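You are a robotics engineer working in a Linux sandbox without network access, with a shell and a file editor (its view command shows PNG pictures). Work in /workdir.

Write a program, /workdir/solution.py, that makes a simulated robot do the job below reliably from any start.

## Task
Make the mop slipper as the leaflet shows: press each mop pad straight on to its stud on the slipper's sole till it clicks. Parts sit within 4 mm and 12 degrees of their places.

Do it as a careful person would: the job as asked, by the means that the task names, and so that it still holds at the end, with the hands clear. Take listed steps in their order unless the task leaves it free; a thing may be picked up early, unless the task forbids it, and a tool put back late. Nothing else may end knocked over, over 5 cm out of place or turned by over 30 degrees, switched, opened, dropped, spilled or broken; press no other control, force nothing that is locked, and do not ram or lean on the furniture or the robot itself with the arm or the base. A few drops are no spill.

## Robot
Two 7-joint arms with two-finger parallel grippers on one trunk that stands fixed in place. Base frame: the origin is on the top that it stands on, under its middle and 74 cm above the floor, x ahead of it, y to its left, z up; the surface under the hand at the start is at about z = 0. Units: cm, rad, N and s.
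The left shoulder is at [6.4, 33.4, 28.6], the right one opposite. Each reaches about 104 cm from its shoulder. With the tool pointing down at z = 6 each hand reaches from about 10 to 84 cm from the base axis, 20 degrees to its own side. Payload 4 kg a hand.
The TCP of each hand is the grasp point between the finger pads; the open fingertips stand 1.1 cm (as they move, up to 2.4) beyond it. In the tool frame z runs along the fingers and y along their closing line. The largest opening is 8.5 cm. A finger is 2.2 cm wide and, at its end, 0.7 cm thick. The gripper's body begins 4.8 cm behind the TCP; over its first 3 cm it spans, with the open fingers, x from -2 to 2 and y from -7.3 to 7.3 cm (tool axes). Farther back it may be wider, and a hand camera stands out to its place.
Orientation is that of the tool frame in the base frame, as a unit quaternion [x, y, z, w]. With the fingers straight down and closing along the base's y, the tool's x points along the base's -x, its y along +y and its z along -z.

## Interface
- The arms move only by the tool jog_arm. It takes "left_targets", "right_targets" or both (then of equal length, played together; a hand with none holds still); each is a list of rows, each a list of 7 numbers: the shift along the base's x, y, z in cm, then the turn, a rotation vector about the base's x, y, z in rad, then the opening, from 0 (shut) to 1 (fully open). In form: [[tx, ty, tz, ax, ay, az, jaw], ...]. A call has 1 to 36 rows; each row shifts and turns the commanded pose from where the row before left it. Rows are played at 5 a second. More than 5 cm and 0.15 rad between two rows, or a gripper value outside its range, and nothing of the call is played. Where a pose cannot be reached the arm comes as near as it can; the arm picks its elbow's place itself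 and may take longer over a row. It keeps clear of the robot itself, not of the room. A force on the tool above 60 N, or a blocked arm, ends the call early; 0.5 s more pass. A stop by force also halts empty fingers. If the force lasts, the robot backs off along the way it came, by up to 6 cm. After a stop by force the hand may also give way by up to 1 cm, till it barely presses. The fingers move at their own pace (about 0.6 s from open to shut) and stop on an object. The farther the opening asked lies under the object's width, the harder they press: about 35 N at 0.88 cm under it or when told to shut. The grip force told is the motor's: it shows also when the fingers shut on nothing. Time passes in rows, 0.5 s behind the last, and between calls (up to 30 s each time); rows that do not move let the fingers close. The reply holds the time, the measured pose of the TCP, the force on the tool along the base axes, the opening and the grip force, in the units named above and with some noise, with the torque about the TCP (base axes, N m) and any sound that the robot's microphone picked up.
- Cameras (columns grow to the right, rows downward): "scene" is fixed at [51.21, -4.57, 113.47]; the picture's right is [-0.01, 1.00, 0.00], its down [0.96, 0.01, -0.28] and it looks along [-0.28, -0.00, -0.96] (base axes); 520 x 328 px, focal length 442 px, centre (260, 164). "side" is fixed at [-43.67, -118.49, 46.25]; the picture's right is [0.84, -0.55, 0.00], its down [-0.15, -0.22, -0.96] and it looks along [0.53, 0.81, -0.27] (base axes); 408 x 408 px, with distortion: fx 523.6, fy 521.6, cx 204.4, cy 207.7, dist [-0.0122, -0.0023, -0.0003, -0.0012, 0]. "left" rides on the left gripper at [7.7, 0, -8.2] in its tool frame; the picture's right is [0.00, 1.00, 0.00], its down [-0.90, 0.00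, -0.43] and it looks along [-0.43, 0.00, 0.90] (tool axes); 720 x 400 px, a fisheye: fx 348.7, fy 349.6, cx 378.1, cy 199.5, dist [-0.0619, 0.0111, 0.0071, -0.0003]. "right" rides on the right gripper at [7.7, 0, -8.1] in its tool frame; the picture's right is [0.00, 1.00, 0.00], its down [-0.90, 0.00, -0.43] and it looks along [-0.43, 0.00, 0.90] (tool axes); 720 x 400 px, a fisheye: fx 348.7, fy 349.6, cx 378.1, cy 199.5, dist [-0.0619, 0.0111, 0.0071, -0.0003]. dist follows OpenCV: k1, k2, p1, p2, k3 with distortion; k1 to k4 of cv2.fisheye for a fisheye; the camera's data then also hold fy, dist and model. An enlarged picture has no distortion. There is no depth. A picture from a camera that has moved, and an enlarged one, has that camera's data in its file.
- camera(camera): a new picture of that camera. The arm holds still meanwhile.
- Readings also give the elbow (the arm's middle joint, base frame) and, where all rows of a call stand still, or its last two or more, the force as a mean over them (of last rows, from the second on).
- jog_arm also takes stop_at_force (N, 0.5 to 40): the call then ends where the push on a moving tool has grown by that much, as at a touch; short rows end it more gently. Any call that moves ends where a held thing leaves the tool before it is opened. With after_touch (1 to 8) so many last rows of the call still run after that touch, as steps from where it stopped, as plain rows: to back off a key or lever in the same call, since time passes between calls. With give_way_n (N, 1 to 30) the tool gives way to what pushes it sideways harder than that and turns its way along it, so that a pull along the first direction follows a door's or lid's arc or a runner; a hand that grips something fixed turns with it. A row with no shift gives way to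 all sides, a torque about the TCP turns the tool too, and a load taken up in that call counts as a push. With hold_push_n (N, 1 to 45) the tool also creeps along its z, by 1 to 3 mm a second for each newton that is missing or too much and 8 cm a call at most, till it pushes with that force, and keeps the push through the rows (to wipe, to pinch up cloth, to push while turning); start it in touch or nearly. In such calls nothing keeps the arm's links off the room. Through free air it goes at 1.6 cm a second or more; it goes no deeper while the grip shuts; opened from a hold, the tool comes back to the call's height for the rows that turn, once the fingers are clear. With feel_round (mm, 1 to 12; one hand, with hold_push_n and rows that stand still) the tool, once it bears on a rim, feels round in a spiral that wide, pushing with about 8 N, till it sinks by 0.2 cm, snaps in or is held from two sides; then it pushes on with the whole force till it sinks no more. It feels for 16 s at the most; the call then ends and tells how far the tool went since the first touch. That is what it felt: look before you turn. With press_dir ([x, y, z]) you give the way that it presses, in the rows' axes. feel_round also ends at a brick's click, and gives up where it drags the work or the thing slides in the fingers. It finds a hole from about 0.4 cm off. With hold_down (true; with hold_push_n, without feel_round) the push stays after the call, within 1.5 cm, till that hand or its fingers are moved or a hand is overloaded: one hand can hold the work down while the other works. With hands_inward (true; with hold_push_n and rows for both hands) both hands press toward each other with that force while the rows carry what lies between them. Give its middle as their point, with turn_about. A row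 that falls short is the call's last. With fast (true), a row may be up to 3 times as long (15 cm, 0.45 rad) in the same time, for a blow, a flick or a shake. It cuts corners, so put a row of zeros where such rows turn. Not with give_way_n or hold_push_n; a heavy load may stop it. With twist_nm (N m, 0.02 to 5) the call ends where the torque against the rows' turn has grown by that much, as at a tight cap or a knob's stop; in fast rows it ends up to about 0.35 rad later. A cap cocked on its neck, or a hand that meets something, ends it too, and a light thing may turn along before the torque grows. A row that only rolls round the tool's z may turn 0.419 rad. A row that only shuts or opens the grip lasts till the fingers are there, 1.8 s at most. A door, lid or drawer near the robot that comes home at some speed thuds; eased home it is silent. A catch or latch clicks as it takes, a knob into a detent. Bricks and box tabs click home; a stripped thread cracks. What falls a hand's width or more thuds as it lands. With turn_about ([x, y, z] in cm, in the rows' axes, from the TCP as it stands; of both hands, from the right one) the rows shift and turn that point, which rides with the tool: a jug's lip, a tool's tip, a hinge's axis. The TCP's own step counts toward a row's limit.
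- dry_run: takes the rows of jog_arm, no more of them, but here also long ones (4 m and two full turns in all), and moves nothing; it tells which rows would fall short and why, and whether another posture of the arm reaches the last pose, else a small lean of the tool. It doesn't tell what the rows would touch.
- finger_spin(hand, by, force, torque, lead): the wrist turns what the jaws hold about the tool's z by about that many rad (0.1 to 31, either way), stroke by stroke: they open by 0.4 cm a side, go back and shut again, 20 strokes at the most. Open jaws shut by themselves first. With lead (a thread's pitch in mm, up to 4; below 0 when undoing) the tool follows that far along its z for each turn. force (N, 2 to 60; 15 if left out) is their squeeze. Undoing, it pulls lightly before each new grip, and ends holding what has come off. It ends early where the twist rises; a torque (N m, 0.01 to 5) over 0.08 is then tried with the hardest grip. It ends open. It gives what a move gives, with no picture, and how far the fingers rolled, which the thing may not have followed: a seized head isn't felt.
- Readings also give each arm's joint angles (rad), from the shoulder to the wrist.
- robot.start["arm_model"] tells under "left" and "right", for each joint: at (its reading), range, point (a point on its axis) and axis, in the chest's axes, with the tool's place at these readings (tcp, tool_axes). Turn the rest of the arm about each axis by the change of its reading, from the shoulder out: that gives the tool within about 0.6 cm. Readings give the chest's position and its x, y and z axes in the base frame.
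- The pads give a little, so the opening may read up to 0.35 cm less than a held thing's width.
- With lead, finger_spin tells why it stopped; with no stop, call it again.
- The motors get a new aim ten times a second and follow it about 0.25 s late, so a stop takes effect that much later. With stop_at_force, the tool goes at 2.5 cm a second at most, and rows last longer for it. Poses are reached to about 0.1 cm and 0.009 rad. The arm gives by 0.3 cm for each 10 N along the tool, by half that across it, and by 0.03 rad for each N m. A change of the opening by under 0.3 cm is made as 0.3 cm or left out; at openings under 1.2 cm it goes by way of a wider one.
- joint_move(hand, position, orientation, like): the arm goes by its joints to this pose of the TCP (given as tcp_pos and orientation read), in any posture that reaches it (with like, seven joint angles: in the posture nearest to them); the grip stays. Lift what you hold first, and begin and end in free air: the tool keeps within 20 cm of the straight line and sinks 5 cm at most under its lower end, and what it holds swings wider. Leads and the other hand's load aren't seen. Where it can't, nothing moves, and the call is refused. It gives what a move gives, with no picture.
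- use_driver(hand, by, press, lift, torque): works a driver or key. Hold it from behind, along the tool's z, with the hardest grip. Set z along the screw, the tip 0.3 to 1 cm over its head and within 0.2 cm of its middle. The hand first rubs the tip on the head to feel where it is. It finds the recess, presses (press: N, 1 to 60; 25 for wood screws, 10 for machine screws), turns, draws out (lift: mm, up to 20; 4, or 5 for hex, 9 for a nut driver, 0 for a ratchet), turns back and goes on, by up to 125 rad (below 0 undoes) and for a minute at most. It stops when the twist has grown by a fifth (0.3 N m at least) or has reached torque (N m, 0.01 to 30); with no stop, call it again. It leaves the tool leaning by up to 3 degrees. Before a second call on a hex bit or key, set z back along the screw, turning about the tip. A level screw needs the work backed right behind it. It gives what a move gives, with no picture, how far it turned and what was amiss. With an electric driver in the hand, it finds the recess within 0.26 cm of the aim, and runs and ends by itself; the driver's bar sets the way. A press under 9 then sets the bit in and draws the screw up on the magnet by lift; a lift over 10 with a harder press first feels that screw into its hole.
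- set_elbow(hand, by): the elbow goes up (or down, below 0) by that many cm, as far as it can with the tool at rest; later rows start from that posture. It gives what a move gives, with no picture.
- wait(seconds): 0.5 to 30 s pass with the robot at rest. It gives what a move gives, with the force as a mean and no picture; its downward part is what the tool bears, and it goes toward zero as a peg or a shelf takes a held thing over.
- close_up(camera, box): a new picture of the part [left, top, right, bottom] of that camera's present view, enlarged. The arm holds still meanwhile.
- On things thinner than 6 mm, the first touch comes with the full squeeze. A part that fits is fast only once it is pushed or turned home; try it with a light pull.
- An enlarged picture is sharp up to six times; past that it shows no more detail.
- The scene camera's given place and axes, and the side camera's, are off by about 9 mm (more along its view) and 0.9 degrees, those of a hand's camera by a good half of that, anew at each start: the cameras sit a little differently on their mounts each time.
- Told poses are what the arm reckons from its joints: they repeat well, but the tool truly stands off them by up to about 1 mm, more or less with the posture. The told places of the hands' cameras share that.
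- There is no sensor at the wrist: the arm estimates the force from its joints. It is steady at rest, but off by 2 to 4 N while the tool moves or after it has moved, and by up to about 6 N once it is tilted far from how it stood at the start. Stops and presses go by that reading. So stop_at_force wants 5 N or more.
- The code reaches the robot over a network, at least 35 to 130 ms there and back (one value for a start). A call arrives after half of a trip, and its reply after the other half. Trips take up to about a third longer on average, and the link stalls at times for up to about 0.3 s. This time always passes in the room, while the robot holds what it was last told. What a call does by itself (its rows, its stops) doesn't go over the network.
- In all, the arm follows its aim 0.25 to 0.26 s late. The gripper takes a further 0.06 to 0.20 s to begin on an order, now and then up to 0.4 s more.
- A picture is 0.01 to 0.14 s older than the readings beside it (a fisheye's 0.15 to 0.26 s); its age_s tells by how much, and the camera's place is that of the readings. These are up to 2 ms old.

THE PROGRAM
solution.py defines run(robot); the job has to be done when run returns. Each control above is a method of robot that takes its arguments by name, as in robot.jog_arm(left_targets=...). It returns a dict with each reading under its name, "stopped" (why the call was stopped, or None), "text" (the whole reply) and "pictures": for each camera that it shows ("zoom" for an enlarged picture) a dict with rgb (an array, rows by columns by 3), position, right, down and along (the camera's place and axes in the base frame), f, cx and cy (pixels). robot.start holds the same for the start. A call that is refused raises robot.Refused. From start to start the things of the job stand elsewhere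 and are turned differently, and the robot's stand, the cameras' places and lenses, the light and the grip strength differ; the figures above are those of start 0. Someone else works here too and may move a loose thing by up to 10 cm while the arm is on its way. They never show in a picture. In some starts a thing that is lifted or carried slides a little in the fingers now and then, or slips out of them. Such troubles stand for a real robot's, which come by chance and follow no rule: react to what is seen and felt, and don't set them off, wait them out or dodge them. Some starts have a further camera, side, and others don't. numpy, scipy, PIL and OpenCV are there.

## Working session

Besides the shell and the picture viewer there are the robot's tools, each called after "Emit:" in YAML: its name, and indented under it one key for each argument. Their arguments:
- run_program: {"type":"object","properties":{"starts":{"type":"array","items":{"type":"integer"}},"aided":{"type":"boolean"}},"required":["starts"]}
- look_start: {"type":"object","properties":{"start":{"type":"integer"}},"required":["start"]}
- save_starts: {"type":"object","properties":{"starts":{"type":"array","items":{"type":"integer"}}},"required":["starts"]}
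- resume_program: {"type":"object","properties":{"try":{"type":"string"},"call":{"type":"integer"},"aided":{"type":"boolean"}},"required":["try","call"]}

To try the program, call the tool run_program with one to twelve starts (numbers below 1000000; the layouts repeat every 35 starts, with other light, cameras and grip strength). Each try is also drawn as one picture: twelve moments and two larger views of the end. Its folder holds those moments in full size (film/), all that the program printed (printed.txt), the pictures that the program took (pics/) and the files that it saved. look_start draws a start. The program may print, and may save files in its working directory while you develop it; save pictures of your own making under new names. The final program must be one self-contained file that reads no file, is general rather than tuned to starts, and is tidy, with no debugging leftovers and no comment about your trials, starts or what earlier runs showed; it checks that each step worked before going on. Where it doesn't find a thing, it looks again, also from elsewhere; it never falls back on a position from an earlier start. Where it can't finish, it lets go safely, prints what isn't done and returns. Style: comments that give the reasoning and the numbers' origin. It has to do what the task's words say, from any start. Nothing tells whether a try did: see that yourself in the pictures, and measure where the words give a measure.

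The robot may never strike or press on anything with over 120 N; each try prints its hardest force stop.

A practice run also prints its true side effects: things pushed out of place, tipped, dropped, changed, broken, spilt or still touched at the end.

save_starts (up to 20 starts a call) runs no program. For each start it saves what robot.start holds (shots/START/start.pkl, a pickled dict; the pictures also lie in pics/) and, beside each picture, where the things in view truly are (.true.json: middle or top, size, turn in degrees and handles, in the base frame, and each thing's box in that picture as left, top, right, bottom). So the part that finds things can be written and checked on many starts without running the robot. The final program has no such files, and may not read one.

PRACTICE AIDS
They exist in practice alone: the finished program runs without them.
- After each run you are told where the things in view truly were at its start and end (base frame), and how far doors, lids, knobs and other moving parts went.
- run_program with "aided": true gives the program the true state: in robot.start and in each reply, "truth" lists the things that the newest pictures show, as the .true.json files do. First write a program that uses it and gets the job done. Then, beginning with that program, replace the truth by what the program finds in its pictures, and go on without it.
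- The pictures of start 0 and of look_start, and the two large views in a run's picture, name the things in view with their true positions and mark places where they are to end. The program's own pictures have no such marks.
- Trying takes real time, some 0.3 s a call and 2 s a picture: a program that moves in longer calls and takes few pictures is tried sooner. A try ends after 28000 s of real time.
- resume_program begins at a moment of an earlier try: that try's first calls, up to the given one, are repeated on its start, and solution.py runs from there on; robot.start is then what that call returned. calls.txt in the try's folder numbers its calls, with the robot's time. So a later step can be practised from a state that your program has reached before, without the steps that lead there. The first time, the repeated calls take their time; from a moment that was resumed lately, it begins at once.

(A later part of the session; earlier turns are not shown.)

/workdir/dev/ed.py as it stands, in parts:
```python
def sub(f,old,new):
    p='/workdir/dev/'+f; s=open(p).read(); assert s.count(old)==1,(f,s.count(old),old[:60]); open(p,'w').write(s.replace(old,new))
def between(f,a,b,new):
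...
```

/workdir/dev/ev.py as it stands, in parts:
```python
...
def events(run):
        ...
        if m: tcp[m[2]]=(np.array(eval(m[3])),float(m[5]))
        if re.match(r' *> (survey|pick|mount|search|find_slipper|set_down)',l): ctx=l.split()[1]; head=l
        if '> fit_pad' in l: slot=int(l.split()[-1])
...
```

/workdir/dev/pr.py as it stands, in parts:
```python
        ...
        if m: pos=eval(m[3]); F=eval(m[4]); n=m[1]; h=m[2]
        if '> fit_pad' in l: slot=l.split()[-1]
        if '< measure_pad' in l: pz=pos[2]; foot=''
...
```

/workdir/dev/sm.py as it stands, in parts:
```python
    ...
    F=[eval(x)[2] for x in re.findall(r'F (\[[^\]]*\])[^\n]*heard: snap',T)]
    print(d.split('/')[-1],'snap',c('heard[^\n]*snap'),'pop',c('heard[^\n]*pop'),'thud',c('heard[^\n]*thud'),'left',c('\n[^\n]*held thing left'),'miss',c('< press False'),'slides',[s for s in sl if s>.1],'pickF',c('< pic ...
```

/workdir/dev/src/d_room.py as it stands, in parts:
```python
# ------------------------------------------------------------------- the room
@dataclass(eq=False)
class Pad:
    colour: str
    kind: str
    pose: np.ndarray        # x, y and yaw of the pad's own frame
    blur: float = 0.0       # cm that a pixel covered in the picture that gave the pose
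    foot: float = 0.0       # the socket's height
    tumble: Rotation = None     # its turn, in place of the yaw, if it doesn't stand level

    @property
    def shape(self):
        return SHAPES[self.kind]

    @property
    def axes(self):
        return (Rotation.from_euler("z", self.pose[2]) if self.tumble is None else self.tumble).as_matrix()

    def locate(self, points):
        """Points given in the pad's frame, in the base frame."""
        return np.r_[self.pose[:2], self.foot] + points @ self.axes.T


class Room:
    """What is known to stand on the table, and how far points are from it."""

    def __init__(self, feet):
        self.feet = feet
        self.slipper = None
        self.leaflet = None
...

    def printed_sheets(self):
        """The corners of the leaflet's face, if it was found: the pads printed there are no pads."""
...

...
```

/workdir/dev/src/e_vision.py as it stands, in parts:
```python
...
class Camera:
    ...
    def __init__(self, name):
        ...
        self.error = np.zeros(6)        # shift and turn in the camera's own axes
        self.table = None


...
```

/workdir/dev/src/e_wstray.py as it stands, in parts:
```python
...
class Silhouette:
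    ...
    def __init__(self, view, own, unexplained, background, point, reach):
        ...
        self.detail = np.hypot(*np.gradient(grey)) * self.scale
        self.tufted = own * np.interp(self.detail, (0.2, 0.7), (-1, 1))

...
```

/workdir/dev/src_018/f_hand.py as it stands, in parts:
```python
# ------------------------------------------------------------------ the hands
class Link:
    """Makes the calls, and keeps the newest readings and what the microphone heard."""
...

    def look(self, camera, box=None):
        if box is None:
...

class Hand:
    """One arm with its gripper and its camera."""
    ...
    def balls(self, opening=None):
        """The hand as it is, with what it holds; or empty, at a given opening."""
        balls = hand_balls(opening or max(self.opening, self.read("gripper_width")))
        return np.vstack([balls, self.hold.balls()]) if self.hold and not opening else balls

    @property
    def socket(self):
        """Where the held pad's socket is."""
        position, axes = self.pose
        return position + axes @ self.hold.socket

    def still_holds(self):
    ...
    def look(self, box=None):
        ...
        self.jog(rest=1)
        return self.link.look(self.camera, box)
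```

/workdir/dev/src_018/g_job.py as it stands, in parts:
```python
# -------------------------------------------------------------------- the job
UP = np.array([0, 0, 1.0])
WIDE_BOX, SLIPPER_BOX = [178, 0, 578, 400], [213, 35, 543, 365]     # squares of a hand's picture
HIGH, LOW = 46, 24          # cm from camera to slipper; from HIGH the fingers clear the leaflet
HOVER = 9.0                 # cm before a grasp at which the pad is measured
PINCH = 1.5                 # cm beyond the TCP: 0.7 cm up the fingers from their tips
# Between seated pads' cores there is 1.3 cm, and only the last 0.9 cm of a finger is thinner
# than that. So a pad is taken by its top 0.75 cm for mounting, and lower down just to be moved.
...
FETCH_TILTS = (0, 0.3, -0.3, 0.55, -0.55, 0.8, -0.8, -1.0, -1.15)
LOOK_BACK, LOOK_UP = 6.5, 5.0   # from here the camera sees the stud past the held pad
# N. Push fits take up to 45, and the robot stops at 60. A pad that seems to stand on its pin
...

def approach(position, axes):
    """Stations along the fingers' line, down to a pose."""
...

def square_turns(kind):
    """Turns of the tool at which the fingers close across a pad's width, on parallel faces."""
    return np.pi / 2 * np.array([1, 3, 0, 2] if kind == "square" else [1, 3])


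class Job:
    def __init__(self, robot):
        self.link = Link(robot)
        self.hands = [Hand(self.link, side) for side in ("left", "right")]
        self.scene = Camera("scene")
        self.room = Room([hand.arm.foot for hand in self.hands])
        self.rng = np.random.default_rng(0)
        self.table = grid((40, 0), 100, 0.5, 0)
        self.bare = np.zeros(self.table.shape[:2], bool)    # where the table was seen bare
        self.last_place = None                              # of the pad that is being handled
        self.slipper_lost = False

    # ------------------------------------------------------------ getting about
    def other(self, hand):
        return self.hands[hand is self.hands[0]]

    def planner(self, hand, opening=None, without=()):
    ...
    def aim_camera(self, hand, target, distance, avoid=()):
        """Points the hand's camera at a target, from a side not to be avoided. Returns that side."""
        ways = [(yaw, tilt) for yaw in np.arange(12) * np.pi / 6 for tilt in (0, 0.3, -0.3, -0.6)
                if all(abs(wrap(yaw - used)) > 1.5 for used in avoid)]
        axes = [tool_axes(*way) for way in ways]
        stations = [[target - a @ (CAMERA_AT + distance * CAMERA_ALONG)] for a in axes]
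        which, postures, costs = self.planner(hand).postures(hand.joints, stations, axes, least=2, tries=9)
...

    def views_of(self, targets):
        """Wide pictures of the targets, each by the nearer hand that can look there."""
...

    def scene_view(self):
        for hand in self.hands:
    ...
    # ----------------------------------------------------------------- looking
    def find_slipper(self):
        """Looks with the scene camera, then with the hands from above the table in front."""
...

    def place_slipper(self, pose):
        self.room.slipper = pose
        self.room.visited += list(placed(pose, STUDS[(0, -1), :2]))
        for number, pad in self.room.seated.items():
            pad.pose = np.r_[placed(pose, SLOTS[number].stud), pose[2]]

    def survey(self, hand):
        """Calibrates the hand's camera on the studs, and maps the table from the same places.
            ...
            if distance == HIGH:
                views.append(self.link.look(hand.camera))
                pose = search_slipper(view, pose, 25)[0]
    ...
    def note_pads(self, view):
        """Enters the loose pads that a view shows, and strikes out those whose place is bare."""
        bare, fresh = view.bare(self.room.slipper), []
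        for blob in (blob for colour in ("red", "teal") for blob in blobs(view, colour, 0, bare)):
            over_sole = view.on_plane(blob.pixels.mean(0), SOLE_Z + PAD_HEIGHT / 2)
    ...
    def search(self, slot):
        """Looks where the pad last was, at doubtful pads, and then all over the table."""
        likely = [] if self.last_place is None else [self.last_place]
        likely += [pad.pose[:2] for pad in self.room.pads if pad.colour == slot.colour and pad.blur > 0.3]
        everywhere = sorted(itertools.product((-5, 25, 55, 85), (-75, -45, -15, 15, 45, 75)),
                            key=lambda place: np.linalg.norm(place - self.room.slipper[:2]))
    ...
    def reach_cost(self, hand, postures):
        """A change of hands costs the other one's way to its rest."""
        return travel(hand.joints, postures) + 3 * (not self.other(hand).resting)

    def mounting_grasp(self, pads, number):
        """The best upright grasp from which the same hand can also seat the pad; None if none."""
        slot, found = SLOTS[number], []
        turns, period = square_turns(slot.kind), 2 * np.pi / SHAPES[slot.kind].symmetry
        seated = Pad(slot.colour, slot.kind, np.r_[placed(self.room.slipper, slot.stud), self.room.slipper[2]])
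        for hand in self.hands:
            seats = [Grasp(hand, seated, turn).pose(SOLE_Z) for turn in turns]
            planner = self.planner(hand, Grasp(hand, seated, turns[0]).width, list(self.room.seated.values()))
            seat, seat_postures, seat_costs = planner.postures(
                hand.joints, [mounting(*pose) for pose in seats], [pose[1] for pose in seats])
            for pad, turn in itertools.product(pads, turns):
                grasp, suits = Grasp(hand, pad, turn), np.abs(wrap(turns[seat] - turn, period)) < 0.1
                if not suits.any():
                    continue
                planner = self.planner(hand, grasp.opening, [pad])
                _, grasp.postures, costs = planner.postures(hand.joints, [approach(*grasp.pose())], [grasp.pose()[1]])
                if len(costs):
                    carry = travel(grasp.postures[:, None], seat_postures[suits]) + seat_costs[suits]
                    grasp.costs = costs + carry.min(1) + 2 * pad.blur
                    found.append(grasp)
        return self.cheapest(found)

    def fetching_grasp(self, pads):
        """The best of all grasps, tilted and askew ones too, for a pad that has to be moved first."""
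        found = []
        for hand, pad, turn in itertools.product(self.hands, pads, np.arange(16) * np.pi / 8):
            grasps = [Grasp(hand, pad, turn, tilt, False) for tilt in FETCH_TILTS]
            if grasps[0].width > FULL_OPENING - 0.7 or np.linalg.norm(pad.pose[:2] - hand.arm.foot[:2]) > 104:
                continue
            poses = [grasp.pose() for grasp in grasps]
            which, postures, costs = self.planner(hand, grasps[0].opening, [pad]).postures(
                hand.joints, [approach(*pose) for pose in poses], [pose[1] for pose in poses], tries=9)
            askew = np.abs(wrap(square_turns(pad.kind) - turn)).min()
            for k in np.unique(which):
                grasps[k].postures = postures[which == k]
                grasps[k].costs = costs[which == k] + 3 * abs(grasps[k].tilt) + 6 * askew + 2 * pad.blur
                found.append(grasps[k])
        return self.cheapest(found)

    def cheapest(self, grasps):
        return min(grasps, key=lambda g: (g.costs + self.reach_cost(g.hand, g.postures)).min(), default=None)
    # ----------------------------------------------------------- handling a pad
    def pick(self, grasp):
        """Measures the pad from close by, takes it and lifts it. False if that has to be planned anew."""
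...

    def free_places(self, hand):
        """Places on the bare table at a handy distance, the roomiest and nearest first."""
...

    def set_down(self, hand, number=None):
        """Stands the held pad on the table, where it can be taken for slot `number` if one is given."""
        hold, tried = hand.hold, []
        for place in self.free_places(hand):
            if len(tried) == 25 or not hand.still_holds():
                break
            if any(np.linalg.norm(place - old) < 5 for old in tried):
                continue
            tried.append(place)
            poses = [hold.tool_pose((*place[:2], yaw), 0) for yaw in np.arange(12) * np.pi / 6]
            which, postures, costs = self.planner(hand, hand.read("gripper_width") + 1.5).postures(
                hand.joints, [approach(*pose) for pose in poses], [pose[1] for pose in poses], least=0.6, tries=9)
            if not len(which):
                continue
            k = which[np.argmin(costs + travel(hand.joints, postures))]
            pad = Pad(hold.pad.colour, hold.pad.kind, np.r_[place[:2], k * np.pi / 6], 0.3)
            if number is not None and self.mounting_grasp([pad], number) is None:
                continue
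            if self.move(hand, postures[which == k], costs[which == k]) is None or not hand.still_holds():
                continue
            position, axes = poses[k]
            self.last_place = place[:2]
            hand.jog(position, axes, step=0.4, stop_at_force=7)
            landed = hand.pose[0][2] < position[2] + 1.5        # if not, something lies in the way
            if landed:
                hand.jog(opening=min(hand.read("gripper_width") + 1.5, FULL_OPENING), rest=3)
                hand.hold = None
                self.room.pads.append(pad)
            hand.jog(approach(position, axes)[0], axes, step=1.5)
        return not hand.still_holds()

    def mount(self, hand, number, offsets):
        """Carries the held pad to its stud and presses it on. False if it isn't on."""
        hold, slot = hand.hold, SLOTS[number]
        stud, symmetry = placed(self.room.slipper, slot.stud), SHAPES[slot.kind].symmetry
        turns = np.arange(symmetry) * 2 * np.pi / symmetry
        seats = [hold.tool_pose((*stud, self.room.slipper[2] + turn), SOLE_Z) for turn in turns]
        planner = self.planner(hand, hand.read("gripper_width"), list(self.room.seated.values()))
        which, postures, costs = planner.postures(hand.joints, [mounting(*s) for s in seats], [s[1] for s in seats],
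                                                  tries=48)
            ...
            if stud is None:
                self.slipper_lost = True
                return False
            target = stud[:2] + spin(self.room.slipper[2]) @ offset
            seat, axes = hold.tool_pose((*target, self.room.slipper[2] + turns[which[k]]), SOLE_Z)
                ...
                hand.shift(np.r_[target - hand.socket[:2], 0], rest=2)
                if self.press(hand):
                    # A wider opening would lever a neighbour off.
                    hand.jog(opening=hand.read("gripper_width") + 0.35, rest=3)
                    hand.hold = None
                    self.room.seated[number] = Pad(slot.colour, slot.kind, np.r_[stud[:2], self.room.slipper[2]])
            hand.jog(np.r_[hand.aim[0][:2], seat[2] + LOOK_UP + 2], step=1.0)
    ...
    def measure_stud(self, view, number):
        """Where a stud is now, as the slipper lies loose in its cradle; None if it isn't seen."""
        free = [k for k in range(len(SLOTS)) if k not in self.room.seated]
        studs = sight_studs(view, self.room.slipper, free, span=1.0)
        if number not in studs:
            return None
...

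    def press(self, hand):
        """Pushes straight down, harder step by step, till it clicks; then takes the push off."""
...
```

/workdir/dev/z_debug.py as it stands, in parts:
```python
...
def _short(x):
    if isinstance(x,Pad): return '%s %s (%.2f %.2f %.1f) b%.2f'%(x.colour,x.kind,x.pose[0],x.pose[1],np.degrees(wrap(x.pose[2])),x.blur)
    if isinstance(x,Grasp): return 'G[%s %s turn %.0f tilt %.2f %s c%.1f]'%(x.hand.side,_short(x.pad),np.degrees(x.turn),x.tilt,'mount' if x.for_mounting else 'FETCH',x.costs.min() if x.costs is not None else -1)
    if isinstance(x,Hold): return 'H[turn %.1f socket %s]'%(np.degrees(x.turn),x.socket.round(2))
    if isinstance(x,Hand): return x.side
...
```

```bash
cd /workdir/dev; cat > /tmp/e6.py <<'EOF'
import sys; sys.path.insert(0,'/workdir/dev')
from ed import *
W='src/e_wstray.py'; H='src/f_hand.py'; G='src/g_job.py'
sub(W,'(0.2, 0.7), (-1, 1))','(0.4, 1.0), (-1, 1))')
between(H,'    def look(self, camera, box=None):','class Hand:','''    def look(self, camera, box=None, fingers=()):
        if box is None:
            return View(self.call("camera", camera=camera.name)["pictures"][camera.name], camera, fingers)
        return View(self.call("close_up", camera=camera.name, box=box)["pictures"]["zoom"], camera, fingers)


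def leftover_lean(axes):
    """How far from upright a pad stays when set down by a tool with these axes in the pad's frame.

    Over the table the tool can lean by 1.15 rad with its camera uppermost, and by 0.85 otherwise.
    """
    return max(np.arccos(np.clip(-axes[2, 2], -1, 1)) - (1.15 if axes[2, 0] > 0.5 else 0.85), 0)


@dataclass
class Hold:
    """A pad in the fingers."""
    pad: Pad                # as it lay when it was taken
    axes: np.ndarray        # the tool's, in the pad's frame
    socket: np.ndarray      # in tool axes
    view: View = None       # how the pad looked when it was taken, if it was measured then

    def tool_pose(self, pose, height):
        """Where the tool has to be to put the pad down at this pose and height, as upright as it can."""
        turn = Rotation.from_euler("z", pose[2])
        hinge = np.cross(UP, turn.apply(self.axes[:, 2]))
        turn = Rotation.from_rotvec(leftover_lean(self.axes) * hinge / (np.linalg.norm(hinge) + 1e-9)) * turn
        axes, foot = turn.as_matrix() @ self.axes, height - turn.apply(self.pad.shape.corners)[:, 2].min()
        position = np.r_[pose[:2], foot] - axes @ self.socket
        # A finger that is under the pad needs room to open.
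        balls = hand_balls(self.pad.shape.width(self.axes[:, 1]) + LETTING_GO)
        lowest = position[2] + (balls[:, :3] @ axes[2] - balls[:, 3]).min()
        return position + UP * max(0.8 - lowest, 0) * (abs(axes[2, 1]) > 0.2), axes

    def slide(self, view):
        """By how many cm the pad seems to have moved in the fingers since it was taken."""
        # Three patches on the line through the socket, well inside the pad and between the fingers.
        along = np.ptp(self.pad.shape.outline[:, 1]) * np.outer((-0.22, 0, 0.22), self.axes[:, 0])
        return slide_between(self.view, view, self.pad.locate(along + (PAD_HEIGHT - 0.5) * UP))

    def balls(self):
        """Balls inside the pad's corners, in tool axes."""
        centres = self.pad.shape.inset(1.4, PAD_HEIGHT / 2) @ self.axes + self.socket
        return np.c_[centres, np.full(len(centres), 1.6)]


''')
sub(H,'''class Link:''','''LETTING_GO = 1.5            # cm by which the fingers open to leave a pad on the table


class Link:''')
sub(H,'''        return self.link.look(self.camera, box)
''','''        position, axes = self.pose
        return self.link.look(self.camera, box, position + finger_corners(self.read("gripper_width")) @ axes.T)
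''')
sub(H,'''        balls = hand_balls(opening or max(self.opening, self.read("gripper_width")))
        return np.vstack([balls, self.hold.balls()]) if self.hold and not opening else balls
''','''        if opening is not None:
            return hand_balls(opening)
        balls = hand_balls(max(self.opening, self.read("gripper_width")))
        return np.vstack([balls, self.hold.balls()]) if self.hold else balls
''')
sub(H,'''    def look(self, camera, box=None, fingers=()):''','''    @property
    def clicks(self):
        """How many pads are fast by what was heard: they snap on, and pop when they come off."""
        return self.sounds.count("snap") - self.sounds.count("pop")

    def look(self, camera, box=None, fingers=()):''')

sub(G,'UP = np.array([0, 0, 1.0])\n','YAWS = np.arange(12) * np.pi / 6\n')
sub(G,'HIGH, LOW = 46, 24          # cm from camera to slipper; from HIGH the fingers clear the leaflet','HIGH, NEAR, LOW = 46, 30, 24    # cm from a camera to its target; from HIGH the fingers clear the leaflet')
between(G,'# Between seated pads','LOOK_BACK, LOOK_UP =','''# Between seated pads' cores there is 1.3 cm, and only the last 0.9 cm of a finger is thinner than
# that. So the fingertips stop this far short of the middle of a pad that is or will be among others.
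SHALLOW = 0.65
''')
between(G,'@dataclass\nclass Grasp:','def approach(','''@dataclass
class Grasp:
    hand: Hand
    pad: Pad
    axes: np.ndarray        # the tool's, in the pad's frame
    short: float = SHALLOW  # cm by which the fingertips stop short of the pad's middle
    aside: float = 0.0      # cm along the closing line
    for_mounting: bool = False
    postures: np.ndarray = None
    costs: np.ndarray = None

    @property
    def width(self):
        return self.pad.shape.width(self.axes[:, 1])

    @property
    def opening(self):
        return min(self.width + 1.8, FULL_OPENING)

    def pose(self):
        axes = self.pad.axes @ self.axes
        return self.pad.middle + axes @ (0, self.aside, -TIPS - self.short), axes

    def stations(self):
        return approach(*self.pose())


''')
sub(G,'PINCH = 1.5                 # cm beyond the TCP: 0.7 cm up the fingers from their tips\n','TIPS = tip_reach(4)         # cm beyond the TCP at about a pad\'s width\n')
between(G,'def square_turns(kind):','class Job:','''def square_turns(kind):
    """Turns of the tool at which the fingers close across a pad's width, on parallel faces."""
    return np.pi / 2 * np.array([1, 3, 0, 2] if kind == "square" else [1, 3])


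def ways_to_take(pad, most_lean):
    """Costs and tool axes, in the pad's frame, of grasps across the pad or across its thickness.

    A leaning tool costs, so do fingers askew to the faces, and a hold that can't stand the pad up.
    """
    rolled = Rotation.from_euler("x", np.pi / 2).as_matrix()
    tilts, turns = 0.28 * np.arange(-11, 11), np.arange(16) * np.pi / 8
    ways = [(np.abs(wrap(square_turns(pad.kind) - turn)).min(), tool_axes(turn, tilt)) for turn in turns for tilt in tilts]
    ways += [(0.2, tool_axes(turn) @ roll) for turn in turns for roll in (rolled, rolled.T)]
    for askew, axes in ways:
        lean = np.arccos(np.clip(-pad.axes[2] @ axes[:, 2], -1, 1))
        if lean < most_lean and pad.shape.width(axes[:, 1]) < FULL_OPENING - 0.7 - 2 * CORE_INSET * (not pad.stands):
            yield 3 * lean + 6 * askew + 5 * leftover_lean(axes), axes


''')
sub('src/d_room.py','''    def locate(self, points):''','''    @property
    def middle(self):
        return self.locate(np.array([*self.shape.grip, PAD_HEIGHT / 2]))

    @property
    def stands(self):
        """Whether it is upright on the table. Propped on the cradle's base plate it leans by 0.15 rad at most."""
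        return self.foot < 1 and self.axes[2, 2] > np.cos(0.25)

    def locate(self, points):''')
between(G,'        self.last_place = None                              #','    # ------------------------------------------------------------ getting about','''        self.hardest_click = 0.0                            # N

''')
between(G,'    def views_of(self, targets):','    def scene_view(','''    def hands_near(self, target):
        return sorted(self.hands, key=lambda hand: np.linalg.norm(hand.arm.foot[:2] - target[:2]))

    def views_of(self, targets):
        """Wide pictures of the targets, each by the nearer hand that can look there."""
        for target in targets:
            for hand in self.hands_near(target):
                if self.aim_camera(hand, np.r_[target, SOLE_Z], HIGH) is not None:
                    yield hand.look()
                    break

    def views_round(self, place):
        """Close pictures of a place from four sides, or from as many as the hands get to."""
        views, sides = [], []
        for distance, hand in itertools.product((NEAR, HIGH), self.hands_near(place)):
            while len(views) < (4 if distance == NEAR else 3):
                side = self.aim_camera(hand, np.r_[place, SOLE_Z - 2], distance, sides)
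                if side is None:
                    break
                hand.jog(opening=FULL_OPENING, rest=2)
                views.append(hand.look(WIDE_BOX))
                sides.append(side)
        return views

''')
sub(G,'''        axes = [tool_axes(*way) for way in ways]
''','''        if not ways:
            return None
        axes = [tool_axes(*way) for way in ways]
''')
sub(G,'ways = [(yaw, tilt) for yaw in np.arange(12) * np.pi / 6 for tilt','ways = [(yaw, tilt) for yaw in YAWS for tilt')
between(G,'    def find_slipper(self):','    def place_slipper(','''    def find_slipper(self, first_views):
        """Looks in these views, then with the hands from above the table in front. Returns the view."""
        lookouts = [np.array([x, y]) for x in (35, 62, 15) for y in (0, 35, -35)]
        for view in itertools.chain(first_views, self.views_of(lookouts)):
            pose, score = search_slipper(view, view.on_plane(view.centre, STUD_Z), 55, self.room.seated)
            if score > 0.85:        # wrong places reach about 0.7
                self.place_slipper(pose)
                return view
        raise Unfinished("the slipper wasn't found")

''')
between(G,'        for number, pad in self.room.seated.items():','    def survey(','''        self.room.seated = {number: self.seat(number) for number in self.room.seated}

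    def seat(self, number):
        """A slot's pad as it is to sit."""
        slot, slipper = SLOTS[number], self.room.slipper
        return Pad(slot.colour, slot.kind, np.r_[placed(slipper, slot.stud), slipper[2]], foot=SOLE_Z)

''')
sub(G,'views.append(self.link.look(hand.camera))','views.append(hand.look())')
sub(G,'''        bare, fresh = view.bare(self.room.slipper), []
''','''        bare, fresh = view.bare(self.room.slipper, shadows=view.camera is not self.scene), []
''')
sub(G,'blobs(view, colour, 0, bare)','blobs(view, colour, bare)')
between(G,'        """Looks where the pad last was','        everywhere =','''        """Looks at doubtful pads, and then all over the table."""
        likely = [pad.pose[:2] for pad in self.room.pads if pad.colour == slot.colour and pad.blur > 0.3]
''')
between(G,'    def mounting_grasp(self, pads, number):','    def cheapest(','''    def mounting_grasp(self, pads, number):
        """The best upright grasp from which the same hand can also seat the pad; None if none."""
        seated, found = self.seat(number), []
        turns, period = square_turns(seated.kind), 2 * np.pi / seated.shape.symmetry
        for hand in self.hands:
            seats = [Grasp(hand, seated, tool_axes(turn)) for turn in turns]
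            seat, seat_postures, seat_costs = self.planner(hand, seats[0].width, self.room.seated.values()).postures(
                hand.joints, [mounting(*seat.pose()) for seat in seats], [seat.pose()[1] for seat in seats])
            for pad, turn in itertools.product(pads, turns):
                suits = np.abs(wrap(turns[seat] - turn, period)) < 0.1
                if not suits.any():
                    continue
                grasp = Grasp(hand, pad, tool_axes(turn), for_mounting=True)
                planner = self.planner(hand, grasp.opening, [pad])
                _, grasp.postures, costs = planner.postures(hand.joints, [grasp.stations()], [grasp.pose()[1]])
                if len(costs):
                    carry = travel(grasp.postures[:, None], seat_postures[suits]) + seat_costs[suits]
                    grasp.costs = costs + carry.min(1) + 2 * pad.blur
                    found.append(grasp)
        return self.cheapest(found)

    def fetching_grasp(self, pad):
        """The best of all grasps, tilted and askew ones too, for a pad that has to be moved; None if none."""
        on_slipper, found = pad.middle[2] > SOLE_Z, []
        without = [pad, *self.room.seated.values()] if on_slipper else [pad]
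        for cost, axes in sorted(ways_to_take(pad, 0.7 if on_slipper else 1.2), key=lambda way: way[0]):
            if found and cost > found[0][0] + 2:
                break
            for hand in self.hands:
                grasp = Grasp(hand, pad, axes, 0)
                if on_slipper:
                    grasp = max((Grasp(hand, pad, axes, short, aside) for short in (0, SHALLOW)
                                 for aside in (0, -0.3, 0.3, -0.6, 0.6)), key=self.finger_room)
                if np.linalg.norm(pad.middle - hand.arm.foot) > 104 or (on_slipper and self.finger_room(grasp) < 0.2):
                    continue
                _, grasp.postures, costs = self.planner(hand, grasp.opening, without).postures(
                    hand.joints, [grasp.stations()], [grasp.pose()[1]], tries=12)
                if len(costs):
                    grasp.costs = costs + cost - 2 * on_slipper * self.finger_room(grasp)
                    found.append((cost, grasp))
        return self.cheapest([grasp for _, grasp in found])

    def finger_room(self, grasp):
        """How far the open fingertips stay from the core of their pad and from those of its neighbours."""
        position, axes = grasp.pose()
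        tips = position + finger_corners(grasp.opening)[:, :6] @ axes.T
        return min(self.room.box_distance(tips, [grasp.pad]).min() + CORE_INSET,
                   (grasp.opening - grasp.width) / 2 - abs(grasp.aside))

''')
between(G,'    def pick(self, grasp):','    def free_places(','''    def go_to(self, grasp):
        grasp.hand.jog(opening=grasp.opening, rest=2)
        return self.move(grasp.hand, grasp.postures, grasp.costs) is not None

    def sight(self, grasp):
        """Measures a standing pad from just before its grasp. False if it isn't as the grasp expects it."""
        expected = grasp.pad
        self.room.pads.remove(expected)
        self.note_pads(grasp.hand.look(WIDE_BOX))
        for pad in self.pads_for(expected):
            turned = wrap(pad.pose[2] - expected.pose[2], 2 * np.pi / pad.shape.symmetry)
            if np.linalg.norm(pad.middle - expected.middle) < 1 and abs(turned) < 0.12:
                pad.pose[2] = expected.pose[2] + turned
                grasp.pad = pad
                return True
        return False

    def take(self, grasp):
        """Closes the fingers on the pad and lifts it. False if they met something or came up empty."""
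        hand, (position, axes), above = grasp.hand, grasp.pose(), grasp.stations()[0]
        if hand.jog(above, axes) and hand.jog(position, step=0.5, stop_at_force=9):
            hand.jog(opening=0, rest=3)
            hand.hold = self.measure_hold(grasp)
        self.room.pads = [pad for pad in self.room.pads if pad is not grasp.pad]
        if not hand.hold:
            hand.jog(opening=grasp.opening, rest=3)
        hand.jog(above, axes, step=1.5)
        return hand.still_holds()

    def measure_hold(self, grasp):
        """How the pad sits in the fingers, seen while it still stands on the table; None if they are empty."""
        hand, pad = grasp.hand, grasp.pad
        width, view = hand.read("gripper_width"), None
        if width < 2:
            return None
        if grasp.for_mounting and abs(width - grasp.width) < 0.4:
            view = hand.look(WIDE_BOX)
            pose = measure_pad(view, pad)
            if pose is None or self.room.on_base_plate(placed(pose, pad.shape.outline)):
                view = None
            else:
                pad.pose = pose
        position, axes = hand.pose
        return Hold(pad, pad.axes.T @ axes, axes.T @ (pad.locate(np.zeros(3)) - position), view)

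''')
sub('src/d_room.py','''    def printed_sheets(self):''','''    def on_base_plate(self, corners):
        """Whether an outline on the table reaches on to the cradle's base plate."""
        inside = np.abs((corners - self.slipper[:2]) @ spin(self.slipper[2])) < SLIPPER_BOXES[-1][1:3]
        return inside.all(1).any()

    def printed_sheets(self):''')
between(G,'    def set_down(self, hand, number=None):','    def mount(self','''    def set_down(self, hand, number=None):
        """Puts the held pad on the table, if it can where it can be taken for slot `number`.

        Returns the pad as it should stand then, or None if it left the fingers on the way.
        """
        hold, tried = hand.hold, []
        opening = min(hand.read("gripper_width") + LETTING_GO, FULL_OPENING)
        for place in self.free_places(hand):
            if not hand.still_holds():
                return None
            if any(np.linalg.norm(place - old) < 5 for old in tried):
                continue
            tried.append(place)
            poses = [hold.tool_pose((*place[:2], yaw), 0) for yaw in YAWS]
            which, postures, costs = self.planner(hand, opening).postures(
                hand.joints, [approach(*pose) for pose in poses], [pose[1] for pose in poses], least=0.6, tries=9)
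            if not len(which):
                continue
            k = which[np.argmin(costs + travel(hand.joints, postures))]
            pad = Pad(hold.pad.colour, hold.pad.kind, np.r_[place[:2], YAWS[k]], 0.3)
            if number is not None and len(tried) < 20 and self.mounting_grasp([pad], number) is None:
                continue
            if self.move(hand, postures[which == k], costs[which == k]) is None or not hand.still_holds():
                continue
            position, axes = poses[k]
            hand.jog(position, axes, step=0.4, stop_at_force=7)
            landed = hand.still_holds() and hand.pose[0][2] < position[2] + 1.5     # else something is in the way
            if landed:
                hand.jog(opening=opening, rest=3)
                hand.hold = None
            hand.jog(approach(position, axes)[0], axes, step=1.5)
            if landed:
                return pad
        if hand.still_holds():
            raise Unfinished("there is no room to put a pad down")
        return None

''')
sub(G,'''        hold, slot = hand.hold, SLOTS[number]
        stud, symmetry = placed(self.room.slipper, slot.stud), SHAPES[slot.kind].symmetry
        turns = np.arange(symmetry) * 2 * np.pi / symmetry
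        seats = [hold.tool_pose((*stud, self.room.slipper[2] + turn), SOLE_Z) for turn in turns]
        planner = self.planner(hand, hand.read("gripper_width"), list(self.room.seated.values()))
''','''        hold = hand.hold
        turns = np.linspace(0, 2 * np.pi, hold.pad.shape.symmetry, endpoint=False)
        seats = [hold.tool_pose(self.seat(number).pose + (0, 0, turn), SOLE_Z) for turn in turns]
        planner = self.planner(hand, hand.read("gripper_width"), self.room.seated.values())
''')
sub(G,'''                self.slipper_lost = True
                return False
''','''                raise StudHidden
''')
sub(G,'''@dataclass
class Grasp:''','''class StudHidden(Exception):
    """A stud isn't seen at its place."""


@dataclass
class Grasp:''')
sub(G,'''                if self.press(hand):
''','''                if self.press(hand, MOST_PUSH):
''')
sub(G,'Pad(slot.colour, slot.kind, np.r_[stud[:2], self.room.slipper[2]])','self.seat(number)')
between(G,'    def press(self, hand):',None,'''    def press(self, hand, most):
        """Pushes straight down, harder step by step, till it clicks; then takes the push off."""
        clicks, idle, held = self.link.clicks, hand.read("contact_force")[2], hand.still_holds()
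        lag = hand.aim[0] - hand.pose[0]
        hand.shift(-1.6 * UP, step=0.2, stop_at_force=6)
        for _ in range(12):
            push = hand.read("contact_force")[2] - idle
            if self.link.clicks > clicks:
                self.hardest_click = max(self.hardest_click, push)
                break
            if held and not hand.still_holds():
                break
            foot = hand.socket[2] if held else hand.pose[0][2] - tip_reach(0) - PAD_HEIGHT
            missing = (most if foot < (STUD_Z + PIN_Z) / 2 else min(most, DOUBTFUL_PUSH)) - push
            # The arm gives by 0.3 cm for 10 N.
            if foot < SOLE_Z - 0.3 or missing < 2 or not hand.shift(-0.03 * min(7, missing) * UP, rest=1):
                break
        hand.jog(hand.pose[0] + lag)        # sideways, too: the stud has drawn the hand to its middle
        return self.link.clicks > clicks

    # ---------------------------------------------------------------- mishaps
    def point_at(self, point):
        """Brings shut fingertips to 1.2 cm over a point. Returns that hand, or None."""
        position, axes = point + (tip_reach(0) + 1.2) * UP, [tool_axes(yaw) for yaw in YAWS]
        for hand in self.hands_near(point):
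            hand.jog(opening=0, rest=2)
            _, postures, costs = self.planner(hand).postures(hand.joints, [approach(position, a) for a in axes], axes, tries=9)
            if self.move(hand, postures, costs) is not None:
                hand.jog(position, step=0.5, stop_at_force=7, rest=1)
                return hand
        return None

    def drag(self, pad):
        """Slides a pad under the shut fingertips, away from what keeps the open ones from it."""
        if pad.middle[2] > SOLE_Z:
            way = 1.2 * spin(self.room.slipper[2])[:, 0]       # the seated pads are toward the heel
        else:
            ways = 3 * NORMALS
            way = ways[self.room.distance(np.c_[pad.middle[:2] + ways, np.full(len(ways), PAD_HEIGHT)]).argmax()]
        # A plumb line through the middle leaves an upright pad by its top, one on its side by a flank.
        top = pad.middle + UP * min(PAD_HEIGHT / 2 / (abs(pad.axes[2, 2]) + 1e-9), 1.8)
        hand = self.point_at(top)
        if hand:
            above = hand.aim[0] + (HOVER - 1) * UP
            if not hand.shift(-2 * UP, step=0.1, stop_at_force=5):
                hand.shift(np.r_[way, 0], step=0.2, stop_at_force=12)
            hand.jog(np.r_[hand.aim[0][:2], above[2]], step=1.0)

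    def rescue(self, slot, places):
        """Looks at these places for a pad that got away, and stands it on the table if it doesn't."""
        for _ in range(len(places) + 4):
            if not places:
                return
            pad = locate_stray(self.views_round(places[0]), slot.colour, slot.kind, self.room, places[0], self.rng)
            if pad is None:
                places = [place for place in places if np.linalg.norm(place - places[0]) > 8]
                continue
            grasp, places = self.fetching_grasp(pad), [pad.middle[:2]]
            if grasp and pad.stands:
                self.room.pads.append(Pad(pad.colour, pad.kind, pad.pose, pad.blur))
                return
            if not (grasp and self.go_to(grasp) and self.take(grasp)):
                self.drag(pad)
                continue
            self.set_down(grasp.hand)
            places = [grasp.hand.pose[0][:2], self.room.slipper[:2]] + places

    def missing_pads(self):
        """The numbers of the slots that were filled but don't show their pad now."""
        views = self.views_round(self.room.slipper[:2])
        return [number for number, pad in self.room.seated.items() if views and np.mean(
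            [view.sample(view.coloured(pad.colour) | view.fingers, pad.locate(pad.shape.inset(0.8, PAD_HEIGHT))[None])
             for view in views]) < 0.6]

    def make_fast(self):
        """After a pop, presses the seated pads again, the latest first, till the clicks add up."""
        if self.link.clicks >= len(self.room.seated):
            return
        for number in self.missing_pads():
            self.rescue(SLOTS[number], [self.room.seated.pop(number).pose[:2]])
        for pad in reversed(self.room.seated.values()):
            hand = self.link.clicks < len(self.room.seated) and self.point_at(pad.locate(PAD_HEIGHT * UP))
            if hand:
                self.press(hand, self.hardest_click + 7)
                hand.shift(HOVER * UP, step=1.0)
        if self.link.clicks < len(self.room.seated):
            raise Unfinished("a pad has come loose and doesn't click on again")

    # -------------------------------------------------------------- the steps
    def try_pad(self, number, offsets):
        """One go at a slot: takes a pad for it, and mounts it or moves it to a handier place."""
        slot = SLOTS[number]
        if not self.pads_for(slot):
            self.search(slot)
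        pads = sorted(self.pads_for(slot), key=lambda pad: pad.blur + self.rng.uniform(0, 0.3))
        grasp = self.mounting_grasp(pads, number) or next(filter(None, map(self.fetching_grasp, pads)), None)
        if grasp is None:
            self.room.pads.remove(pads[0])
            self.rescue(slot, [pads[0].pose[:2]])
            return
        hand, origin = grasp.hand, grasp.pad.pose[:2]
        if not self.go_to(grasp):
            return
        if not self.sight(grasp):
            if not any(np.linalg.norm(pad.pose[:2] - origin) < 12 and pad.blur < 1 for pad in self.pads_for(slot)):
                self.room.pads = [pad for pad in self.room.pads if np.linalg.norm(pad.pose[:2] - origin) > 3]
                self.rescue(slot, [origin])
            return
        try:
            if self.take(grasp) and hand.hold.view and self.mount(hand, number, offsets):
                return
        except StudHidden:      # something lies on it, or the slipper was moved
            self.room.pads += filter(None, [self.set_down(hand, number)])
            self.rescue(slot, [self.seat(number).pose[:2]])
            self.find_slipper(self.views_of([self.room.slipper[:2]]))
            return
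        pad = self.set_down(hand, number) if hand.still_holds() else None
        if pad and not grasp.for_mounting:
            self.room.pads.append(pad)
        else:                   # it fell, or it didn't sit or behave as a standing pad would
            self.rescue(slot, [hand.pose[0][:2], self.room.slipper[:2], origin])

    def do(self):
        self.spread_arms()
        self.note_pads(self.find_slipper([self.scene_view()]))
        for hand in self.hands:
            if not (self.survey(hand) or self.survey(hand)):
                raise Unfinished(f"the {hand.side} camera doesn't see the studs clearly")
        goes, offsets = [0] * len(SLOTS), [itertools.cycle(AIM_OFFSETS) for _ in SLOTS]
        while self.open_slots():
            number = self.open_slots()[0]
            goes[number] += 1
            if goes[number] > 12:
                raise Unfinished(f"{SLOTS[number]} didn't go on")
            self.try_pad(number, offsets[number])
            self.make_fast()
            if not self.open_slots():
                for number in self.missing_pads():
                    self.rescue(SLOTS[number], [self.room.seated.pop(number).pose[:2]])

    def open_slots(self):
        return [number for number in range(len(SLOTS)) if number not in self.room.seated]

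    def withdraw(self):
        """Leaves the hands empty and clear of the work."""
        for hand in sorted(self.hands, key=lambda hand: hand.hold is None):
            if hand.still_holds():
                # With no place found for it, the pad goes straight down on to whatever is there.
                hand.shift(-hand.socket[2] * UP, step=0.5, stop_at_force=7)
                hand.jog(opening=min(hand.read("gripper_width") + LETTING_GO, FULL_OPENING), rest=3)
                hand.hold = None
                hand.shift(-HOVER * hand.aim[1][:, 2])
            self.send_to_rest(hand)


def run(robot):
    job = Job(robot)
    for step in (job.do, job.withdraw):
        try:
            step()
        except (Unfinished, robot.Refused) as trouble:
            print("Stopped:", trouble)
    for number in job.open_slots():
        print("Not done:", SLOTS[number])
''')
sub(G,'''        free = [k for k in range(len(SLOTS)) if k not in self.room.seated]
        studs = sight_studs(view, self.room.slipper, free, span=1.0)
''','''        studs = sight_studs(view, self.room.slipper, self.open_slots(), span=1.0)
''')
EOF
python3 /tmp/e6.py && cat t6.py
```

```text
from lib import *
import sys
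class R: Refused=KeyError
def job_for(s):
    r=R(); r.start=pickle.load(open(f'../shots/{s}/start.pkl','rb')); J=Job(r); T,S=truth_of(s)
    L=min([t for t in T if t['name']=='leaflet'],key=lambda t:np.linalg.norm(t['centre'][:2]-S[:2])); L=np.array([*L['centre'][:2],np.radians(L['yaw'])]); L[:2]=placed(L,[0,-9.65])
    for h in J.hands:
        _,q,c=J.planner(h).postures(h.joints,[[(12,h.outward*68,46)]]*3,[tool_axes(h.outward*y) for y in (.4,1.4,2.4)]); q=q[[np.argmin(c+travel(h.joints,q))]]
        h.rest=q[0]; J.link.readings[h.side+'_joint angles']=q[0]
    J.room.leaflet=L; J.place_slipper(S)
    for p in true_pads(T):
        if all(np.linalg.norm(p.pose[:2]-o.pose[:2])>2 for o in J.room.pads): J.room.pads.append(p); J.room.visited.append(p.pose[:2])
    return J
if __name__=='__main__':
  for s in map(int,sys.argv[1:]):
    J=job_for(s); out=[]; t0=time.time()
    for n,slot in enumerate(SLOTS):
        P=J.pads_for(slot); g=J.mounting_grasp(P,n) or J.fetching_grasp(P)
        if g is None: out.append('NONE:%s@%s'%(slot.kind,P[0].pose.round(1))); pad=P[0]
        else:
            pad=g.pad; out.append(g.hand.side[0] if g.for_mounting else '%s(%s %.0f t%.2f c%.1f)'%(g.hand.side[0].upper(),slot.kind[:2],np.degrees(np.abs(wrap(square_turns(pad.kind)-g.turn)).min()),g.tilt,g.costs.min()))
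        J.room.pads.remove(pad); J.room.seated[n]=pad; J.place_slipper(J.room.slipper)
    print(s,' '.join(out),'%.0fs'%(time.time()-t0),flush=True)
```

```bash
cd /workdir/dev; cat > /tmp/e7.py <<'EOF'
import sys; sys.path.insert(0,'/workdir/dev')
from ed import *
W='src/e_wstray.py'; H='src/f_hand.py'; G='src/g_job.py'; Z='z_debug.py'
between(H,'        position = np.r_[pose[:2], foot] - axes @ self.socket','    def slide(','''        return np.r_[pose[:2], foot] - axes @ self.socket, axes

''')
sub(G,'''                grasp = Grasp(hand, pad, axes, 0)
''','''                # Across the thickness the hold is shallow, too: one finger ends up under the pad.
                grasp = Grasp(hand, pad, axes, SHALLOW * abs(axes[2, 1]))
''')
sub(G,'''            if not (self.survey(hand) or self.survey(hand)):
                raise Unfinished(f"the {hand.side} camera doesn't see the studs clearly")
''','''            hand.camera.calibrated = self.survey(hand) or self.survey(hand)
        if not any(hand.camera.calibrated for hand in self.hands):
            raise Unfinished("the studs aren't seen clearly")
''')
sub(G,'''        """A change of hands costs the other one's way to its rest."""
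        return travel(hand.joints, postures) + 3 * (not self.other(hand).resting)
''','''        """A change of hands costs the other one's way to its rest; a hand that sees badly is the last choice."""
        return travel(hand.joints, postures) + 3 * (not self.other(hand).resting) + 20 * (not hand.camera.calibrated)
''')
sub('src/e_vision.py','''        self.table = None
''','''        self.calibrated = False
        self.table = None
''')
between(Z,"    if isinstance(x,Pad):","    if isinstance(x,Hand)",'''    if isinstance(x,Pad): return '%s %s (%.2f %.2f %.1f) b%.2f'%(x.colour,x.kind,x.pose[0],x.pose[1],np.degrees(wrap(x.pose[2])),x.blur)+('' if x.tumble is None else ' MID %s TILT %.0f'%(x.middle.round(1).tolist(),np.degrees(np.arccos(x.axes[2,2]))))
    if isinstance(x,Grasp): return 'G[%s %s y%s z%s s%.1f a%.1f %s c%.1f]'%(x.hand.side,_short(x.pad),x.axes[:,1].round(1).tolist(),x.axes[:,2].round(1).tolist(),x.short,x.aside,'mount' if x.for_mounting else 'FETCH',x.costs.min() if x.costs is not None else -1)
    if isinstance(x,Hold): return 'H[y %s socket %s]'%(x.axes[:,1].round(2),x.socket.round(2))
''')
between(Z,"for _n in ('survey'","    if hasattr(Job","for _n in ('survey','search','take','sight','set_down','mount','press','try_pad','find_slipper','rescue','drag','missing_pads','point_at','withdraw'):\n")
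sub(Z,"measure_pad=_trace(","""_ls=locate_stray; _N=[0]; _TRUTH={}
def locate_stray(views,colour,kind,room,near,rng):
    locate_stray.info=None; r=_ls(views,colour,kind,room,near,rng); _N[0]+=1
    d=lambda p:(p.colour,p.kind,p.pose,p.blur,p.foot)
    T=[t for t in _TRUTH.values() if t['name'].startswith(colour+' '+kind) and np.hypot(*(t['centre'][:2]-near))<25 and all(np.linalg.norm(p.middle-t['centre'])>1.2 for p in room.all_pads)]
    pickle.dump(dict(n=_R[0].n,nv=len(views),fingers=[np.packbits(v.fingers) for v in views],cams=[(v.camera.error,v.camera.table) for v in views],colour=colour,kind=kind,near=near,slipper=room.slipper,leaflet=room.leaflet,pads=[d(p) for p in room.pads],seated={k:d(p) for k,p in room.seated.items()},truth=T),open('stray%02d.pkl'%_N[0],'wb'))
    log('< STRAY',_N[0],len(views),_short(r),_short(locate_stray.info),'TRUE',[(t['centre'],t['yaw'],t['tilt']) for t in T]); return r
_vr=Job.views_round
def _vr2(s,place): _TRUTH.clear(); return _vr(s,place)
Job.views_round=_vr2
_R=[None]
measure_pad=_trace(""")
sub(Z,"s.Refused=robot.Refused; s.n=0","s.Refused=robot.Refused; s.n=0; _R[0]=s")
sub(Z,"            h=kw.get('hand')","            if 'left_tcp_pos' not in L: _TRUTH.update({(t['name'],*t['centre']):t for t in L.get('truth',[]) if 'mop pad' in t['name']})\n            h=kw.get('hand')")
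sub(Z,"def _press2(s,hand):\n    r=_press(s,hand)","def _press2(s,hand,most):\n    r=_press(s,hand,most)")
sub(Z,"(t['centre'][2]>1.35 or t['tilt'])","(t['centre'][2] not in (1.3,9.5) or t['tilt'])")
sub('t6.py','J.fetching_grasp(P)','next(filter(None,map(J.fetching_grasp,P)),None)')
sub('t6.py',"np.degrees(np.abs(wrap(square_turns(pad.kind)-g.turn)).min()),g.tilt","np.degrees(np.arccos(abs(g.axes[0,1]))),np.arccos(-g.axes[2,2])")
sub('ev.py','(survey|pick|mount|search|find_slipper|set_down)','(survey|pick|take|sight|rescue|missing_pads|mount|search|find_slipper|set_down)')
sub('ev.py',"if '> fit_pad' in l:","if '> fit_pad' in l or '> try_pad' in l:")
sub('pr.py',"'> fit_pad'","'> try_pad'")
sub('sm.py',"'pickF',c('< pick False')","'sightF',c('< sight False'),'takeF',c('< take False'),'stray',c('< STRAY'),'drag',c('> drag')")
open('/workdir/dev/z_sab.py','w').write('''
# ---- saboteur: lets pads go over the slipper
_ms=Job.measure_stud; _SAB={}; _RNG=[]
def _ms2(s,view,number):
    r=_ms(s,view,number)
    if not _RNG: _RNG.append(np.random.default_rng(int(abs(s.room.slipper[0])*1e4)))
    g=_RNG[0]; hand=[h for h in s.hands if h.hold][0]
    if r is not None and number not in _SAB:
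        _SAB[number]=1; mode=g.choice(['look','slot','wide','none'],p=SAB_P)
        if mode!='none':
            back=hand.aim[0].copy(); log('SABOTAGE',mode)
            if mode!='look': hand.shift(np.r_[r[:2]-hand.socket[:2]+g.normal(0,0.6 if mode=='slot' else 2.5,2),0])
            hand.jog(opening=hand.read('gripper_width')+1.5,rest=2); hand.jog(opening=0,rest=3); hand.jog(back)
    return r
Job.measure_stud=_ms2
SAB_P=[.2,.3,.3,.2]
''')
EOF
python3 /tmp/e7.py && ./build.sh "z_debug.py z_sab.py" && nproc && (seq 0 34 | OMP_NUM_THREADS=1 xargs -P 4 -n 9 python3 t6.py | sort -n)
```

```text
1739 ../solution.py
2
0 R(he 0 t0.28 c1.8) L(lo 0 t0.28 c3.0) r l l l l R(sq 90 t0.28 c2.1) r 6s
1 l l l l r r l l R(to 0 t0.28 c1.8) 5s
2 l r r l r l R(sq 90 t0.28 c1.9) r r 5s
3 l L(lo 0 t0.28 c2.5) l r l l r L(sq 0 t0.28 c1.9) l 6s
4 l R(lo 0 t0.28 c2.1) r r r R(sq 90 t0.56 c2.9) L(sq 90 t0.56 c3.5) l r 7s
5 L(he 23 t0.56 c4.8) l l r l r l l l 6s
6 r l l r r l L(sq 90 t0.28 c1.9) r l 4s
7 r l l r l r r R(sq 0 t0.28 c2.0) l 4s
8 l l l l l r r l l 2s
9 R(he 0 t0.28 c2.0) L(lo 0 t1.12 c5.7) r r r r l r r 6s
10 l l l r r r r L(sq 23 t0.56 c6.2) l 7s
11 l l r r r l l l r 4s
12 l l l r l r l L(sq 90 t0.56 c3.0) r 5s
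13 l r l L(sq 90 t0.28 c6.5) R(sq 90 t0.28 c1.9) l l L(sq 90 t0.28 c1.9) r 8s
14 R(he 0 t0.28 c2.0) r l r r l L(sq 90 t0.28 c2.2) R(sq 90 t0.28 c1.9) R(to 23 t0.56 c6.5) 8s
15 l l r l l l r r l 3s
16 r l l l r r r r r 3s
17 l L(lo 0 t0.28 c2.4) l l l l R(sq 90 t0.00 c1.0) R(sq 90 t0.28 c2.3) l 2s
18 l R(lo 0 t0.84 c4.6) l l r r l r r 5s
19 l R(lo 0 t0.28 c2.9) l l l r l l l 5s
20 r l r r l r r R(sq 0 t0.56 c2.9) r 5s
21 l l r r l r R(sq 90 t0.28 c1.9) r L(to 0 t0.56 c3.0) 6s
22 l L(lo 0 t0.56 c2.9) l l r l r L(sq 90 t0.28 c1.9) l 6s
23 l l l r l l L(sq 0 t0.28 c1.9) r r 5s
24 l L(lo 0 t0.84 c4.3) l l l l l r l 5s
25 l l l l l l l l r 3s
26 l L(lo 0 t0.28 c2.1) l r r r r l R(to 0 t0.28 c2.3) 3s
27 l r l l r r r l l 4s
28 r l r r l l l r l 4s
29 r r l l r r L(sq 90 t0.56 c2.9) l r 6s
30 L(he 0 t0.28 c2.1) l r r r l l l l 5s
31 L(he 0 t0.00 c0.9) l l r l r l L(sq 0 t0.28 c1.9) l 5s
32 r L(lo 0 t0.28 c2.7) l r r r R(sq 90 t0.56 c2.9) l r 5s
33 l r l r r l r l r 4s
34 r r r r r r l r l 4s
```

Emit:
run_program:
  starts: [8]
  aided: true

```text
start 8: the program ran to its end; ended at 2283 s after 1195 calls; force stops 0; side effects: none; picture: runs/020_start8/film.png
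truly, at the start (base frame, cm): teal heel mop pad middle [44.2, 37.9, 1.3], turned 117.0 degrees; red long mop pad middle [42.4, 55.9, 1.3], turned -31.0 degrees; teal square mop pad middle [34.5, -20.4, 1.3], turned 29.0 degrees; red square mop pad middle [21.9, 55.5, 1.3], turned 162.0 degrees; red square mop pad middle [22.9, -17.2, 1.3], turned -169.0 degrees; teal square mop pad middle [35.0, 39.6, 1.3], turned 128.0 degrees; teal square mop pad middle [39.5, -8.7, 1.3], turned -45.0 degrees; red square mop pad middle [28.9, -6.8, 1.3], turned 53.0 degrees; red toe mop pad middle [45.6, 16.1, 1.3], turned 34.0 degrees; studded slipper middle [32.1, 17.6, 4.9], turned -90.0 degrees; leaflet middle [63.3, 11.5, 13.3], turned -93.0 degrees
truly, at the end (base frame, cm): teal heel mop pad middle [32.0, 28.8, 9.5], turned -89.0 degrees; red long mop pad middle [32.0, 24.1, 9.5], turned -90.0 degrees; teal square mop pad middle [34.2, 10.6, 9.5], turned 90.0 degrees; red square mop pad middle [34.2, 15.1, 9.5], turned 90.0 degrees; red square mop pad middle [29.8, 19.6, 9.5], turned 179.0 degrees; teal square mop pad middle [29.7, 15.1, 9.5], turned 89.0 degrees; teal square mop pad middle [34.3, 19.6, 9.5], turned -1.0 degrees; red square mop pad middle [40.5, 15.0, 1.3], turned 81.0 degrees; red toe mop pad middle [45.7, 16.2, 1.3], turned 34.0 degrees
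Stopped: the red square pad for the stud at (6.75, -2.25) didn't go on
Not done: the red square pad for the stud at (6.75, -2.25)
Not done: the red toe pad for the stud at (10.8, 0.49)
```

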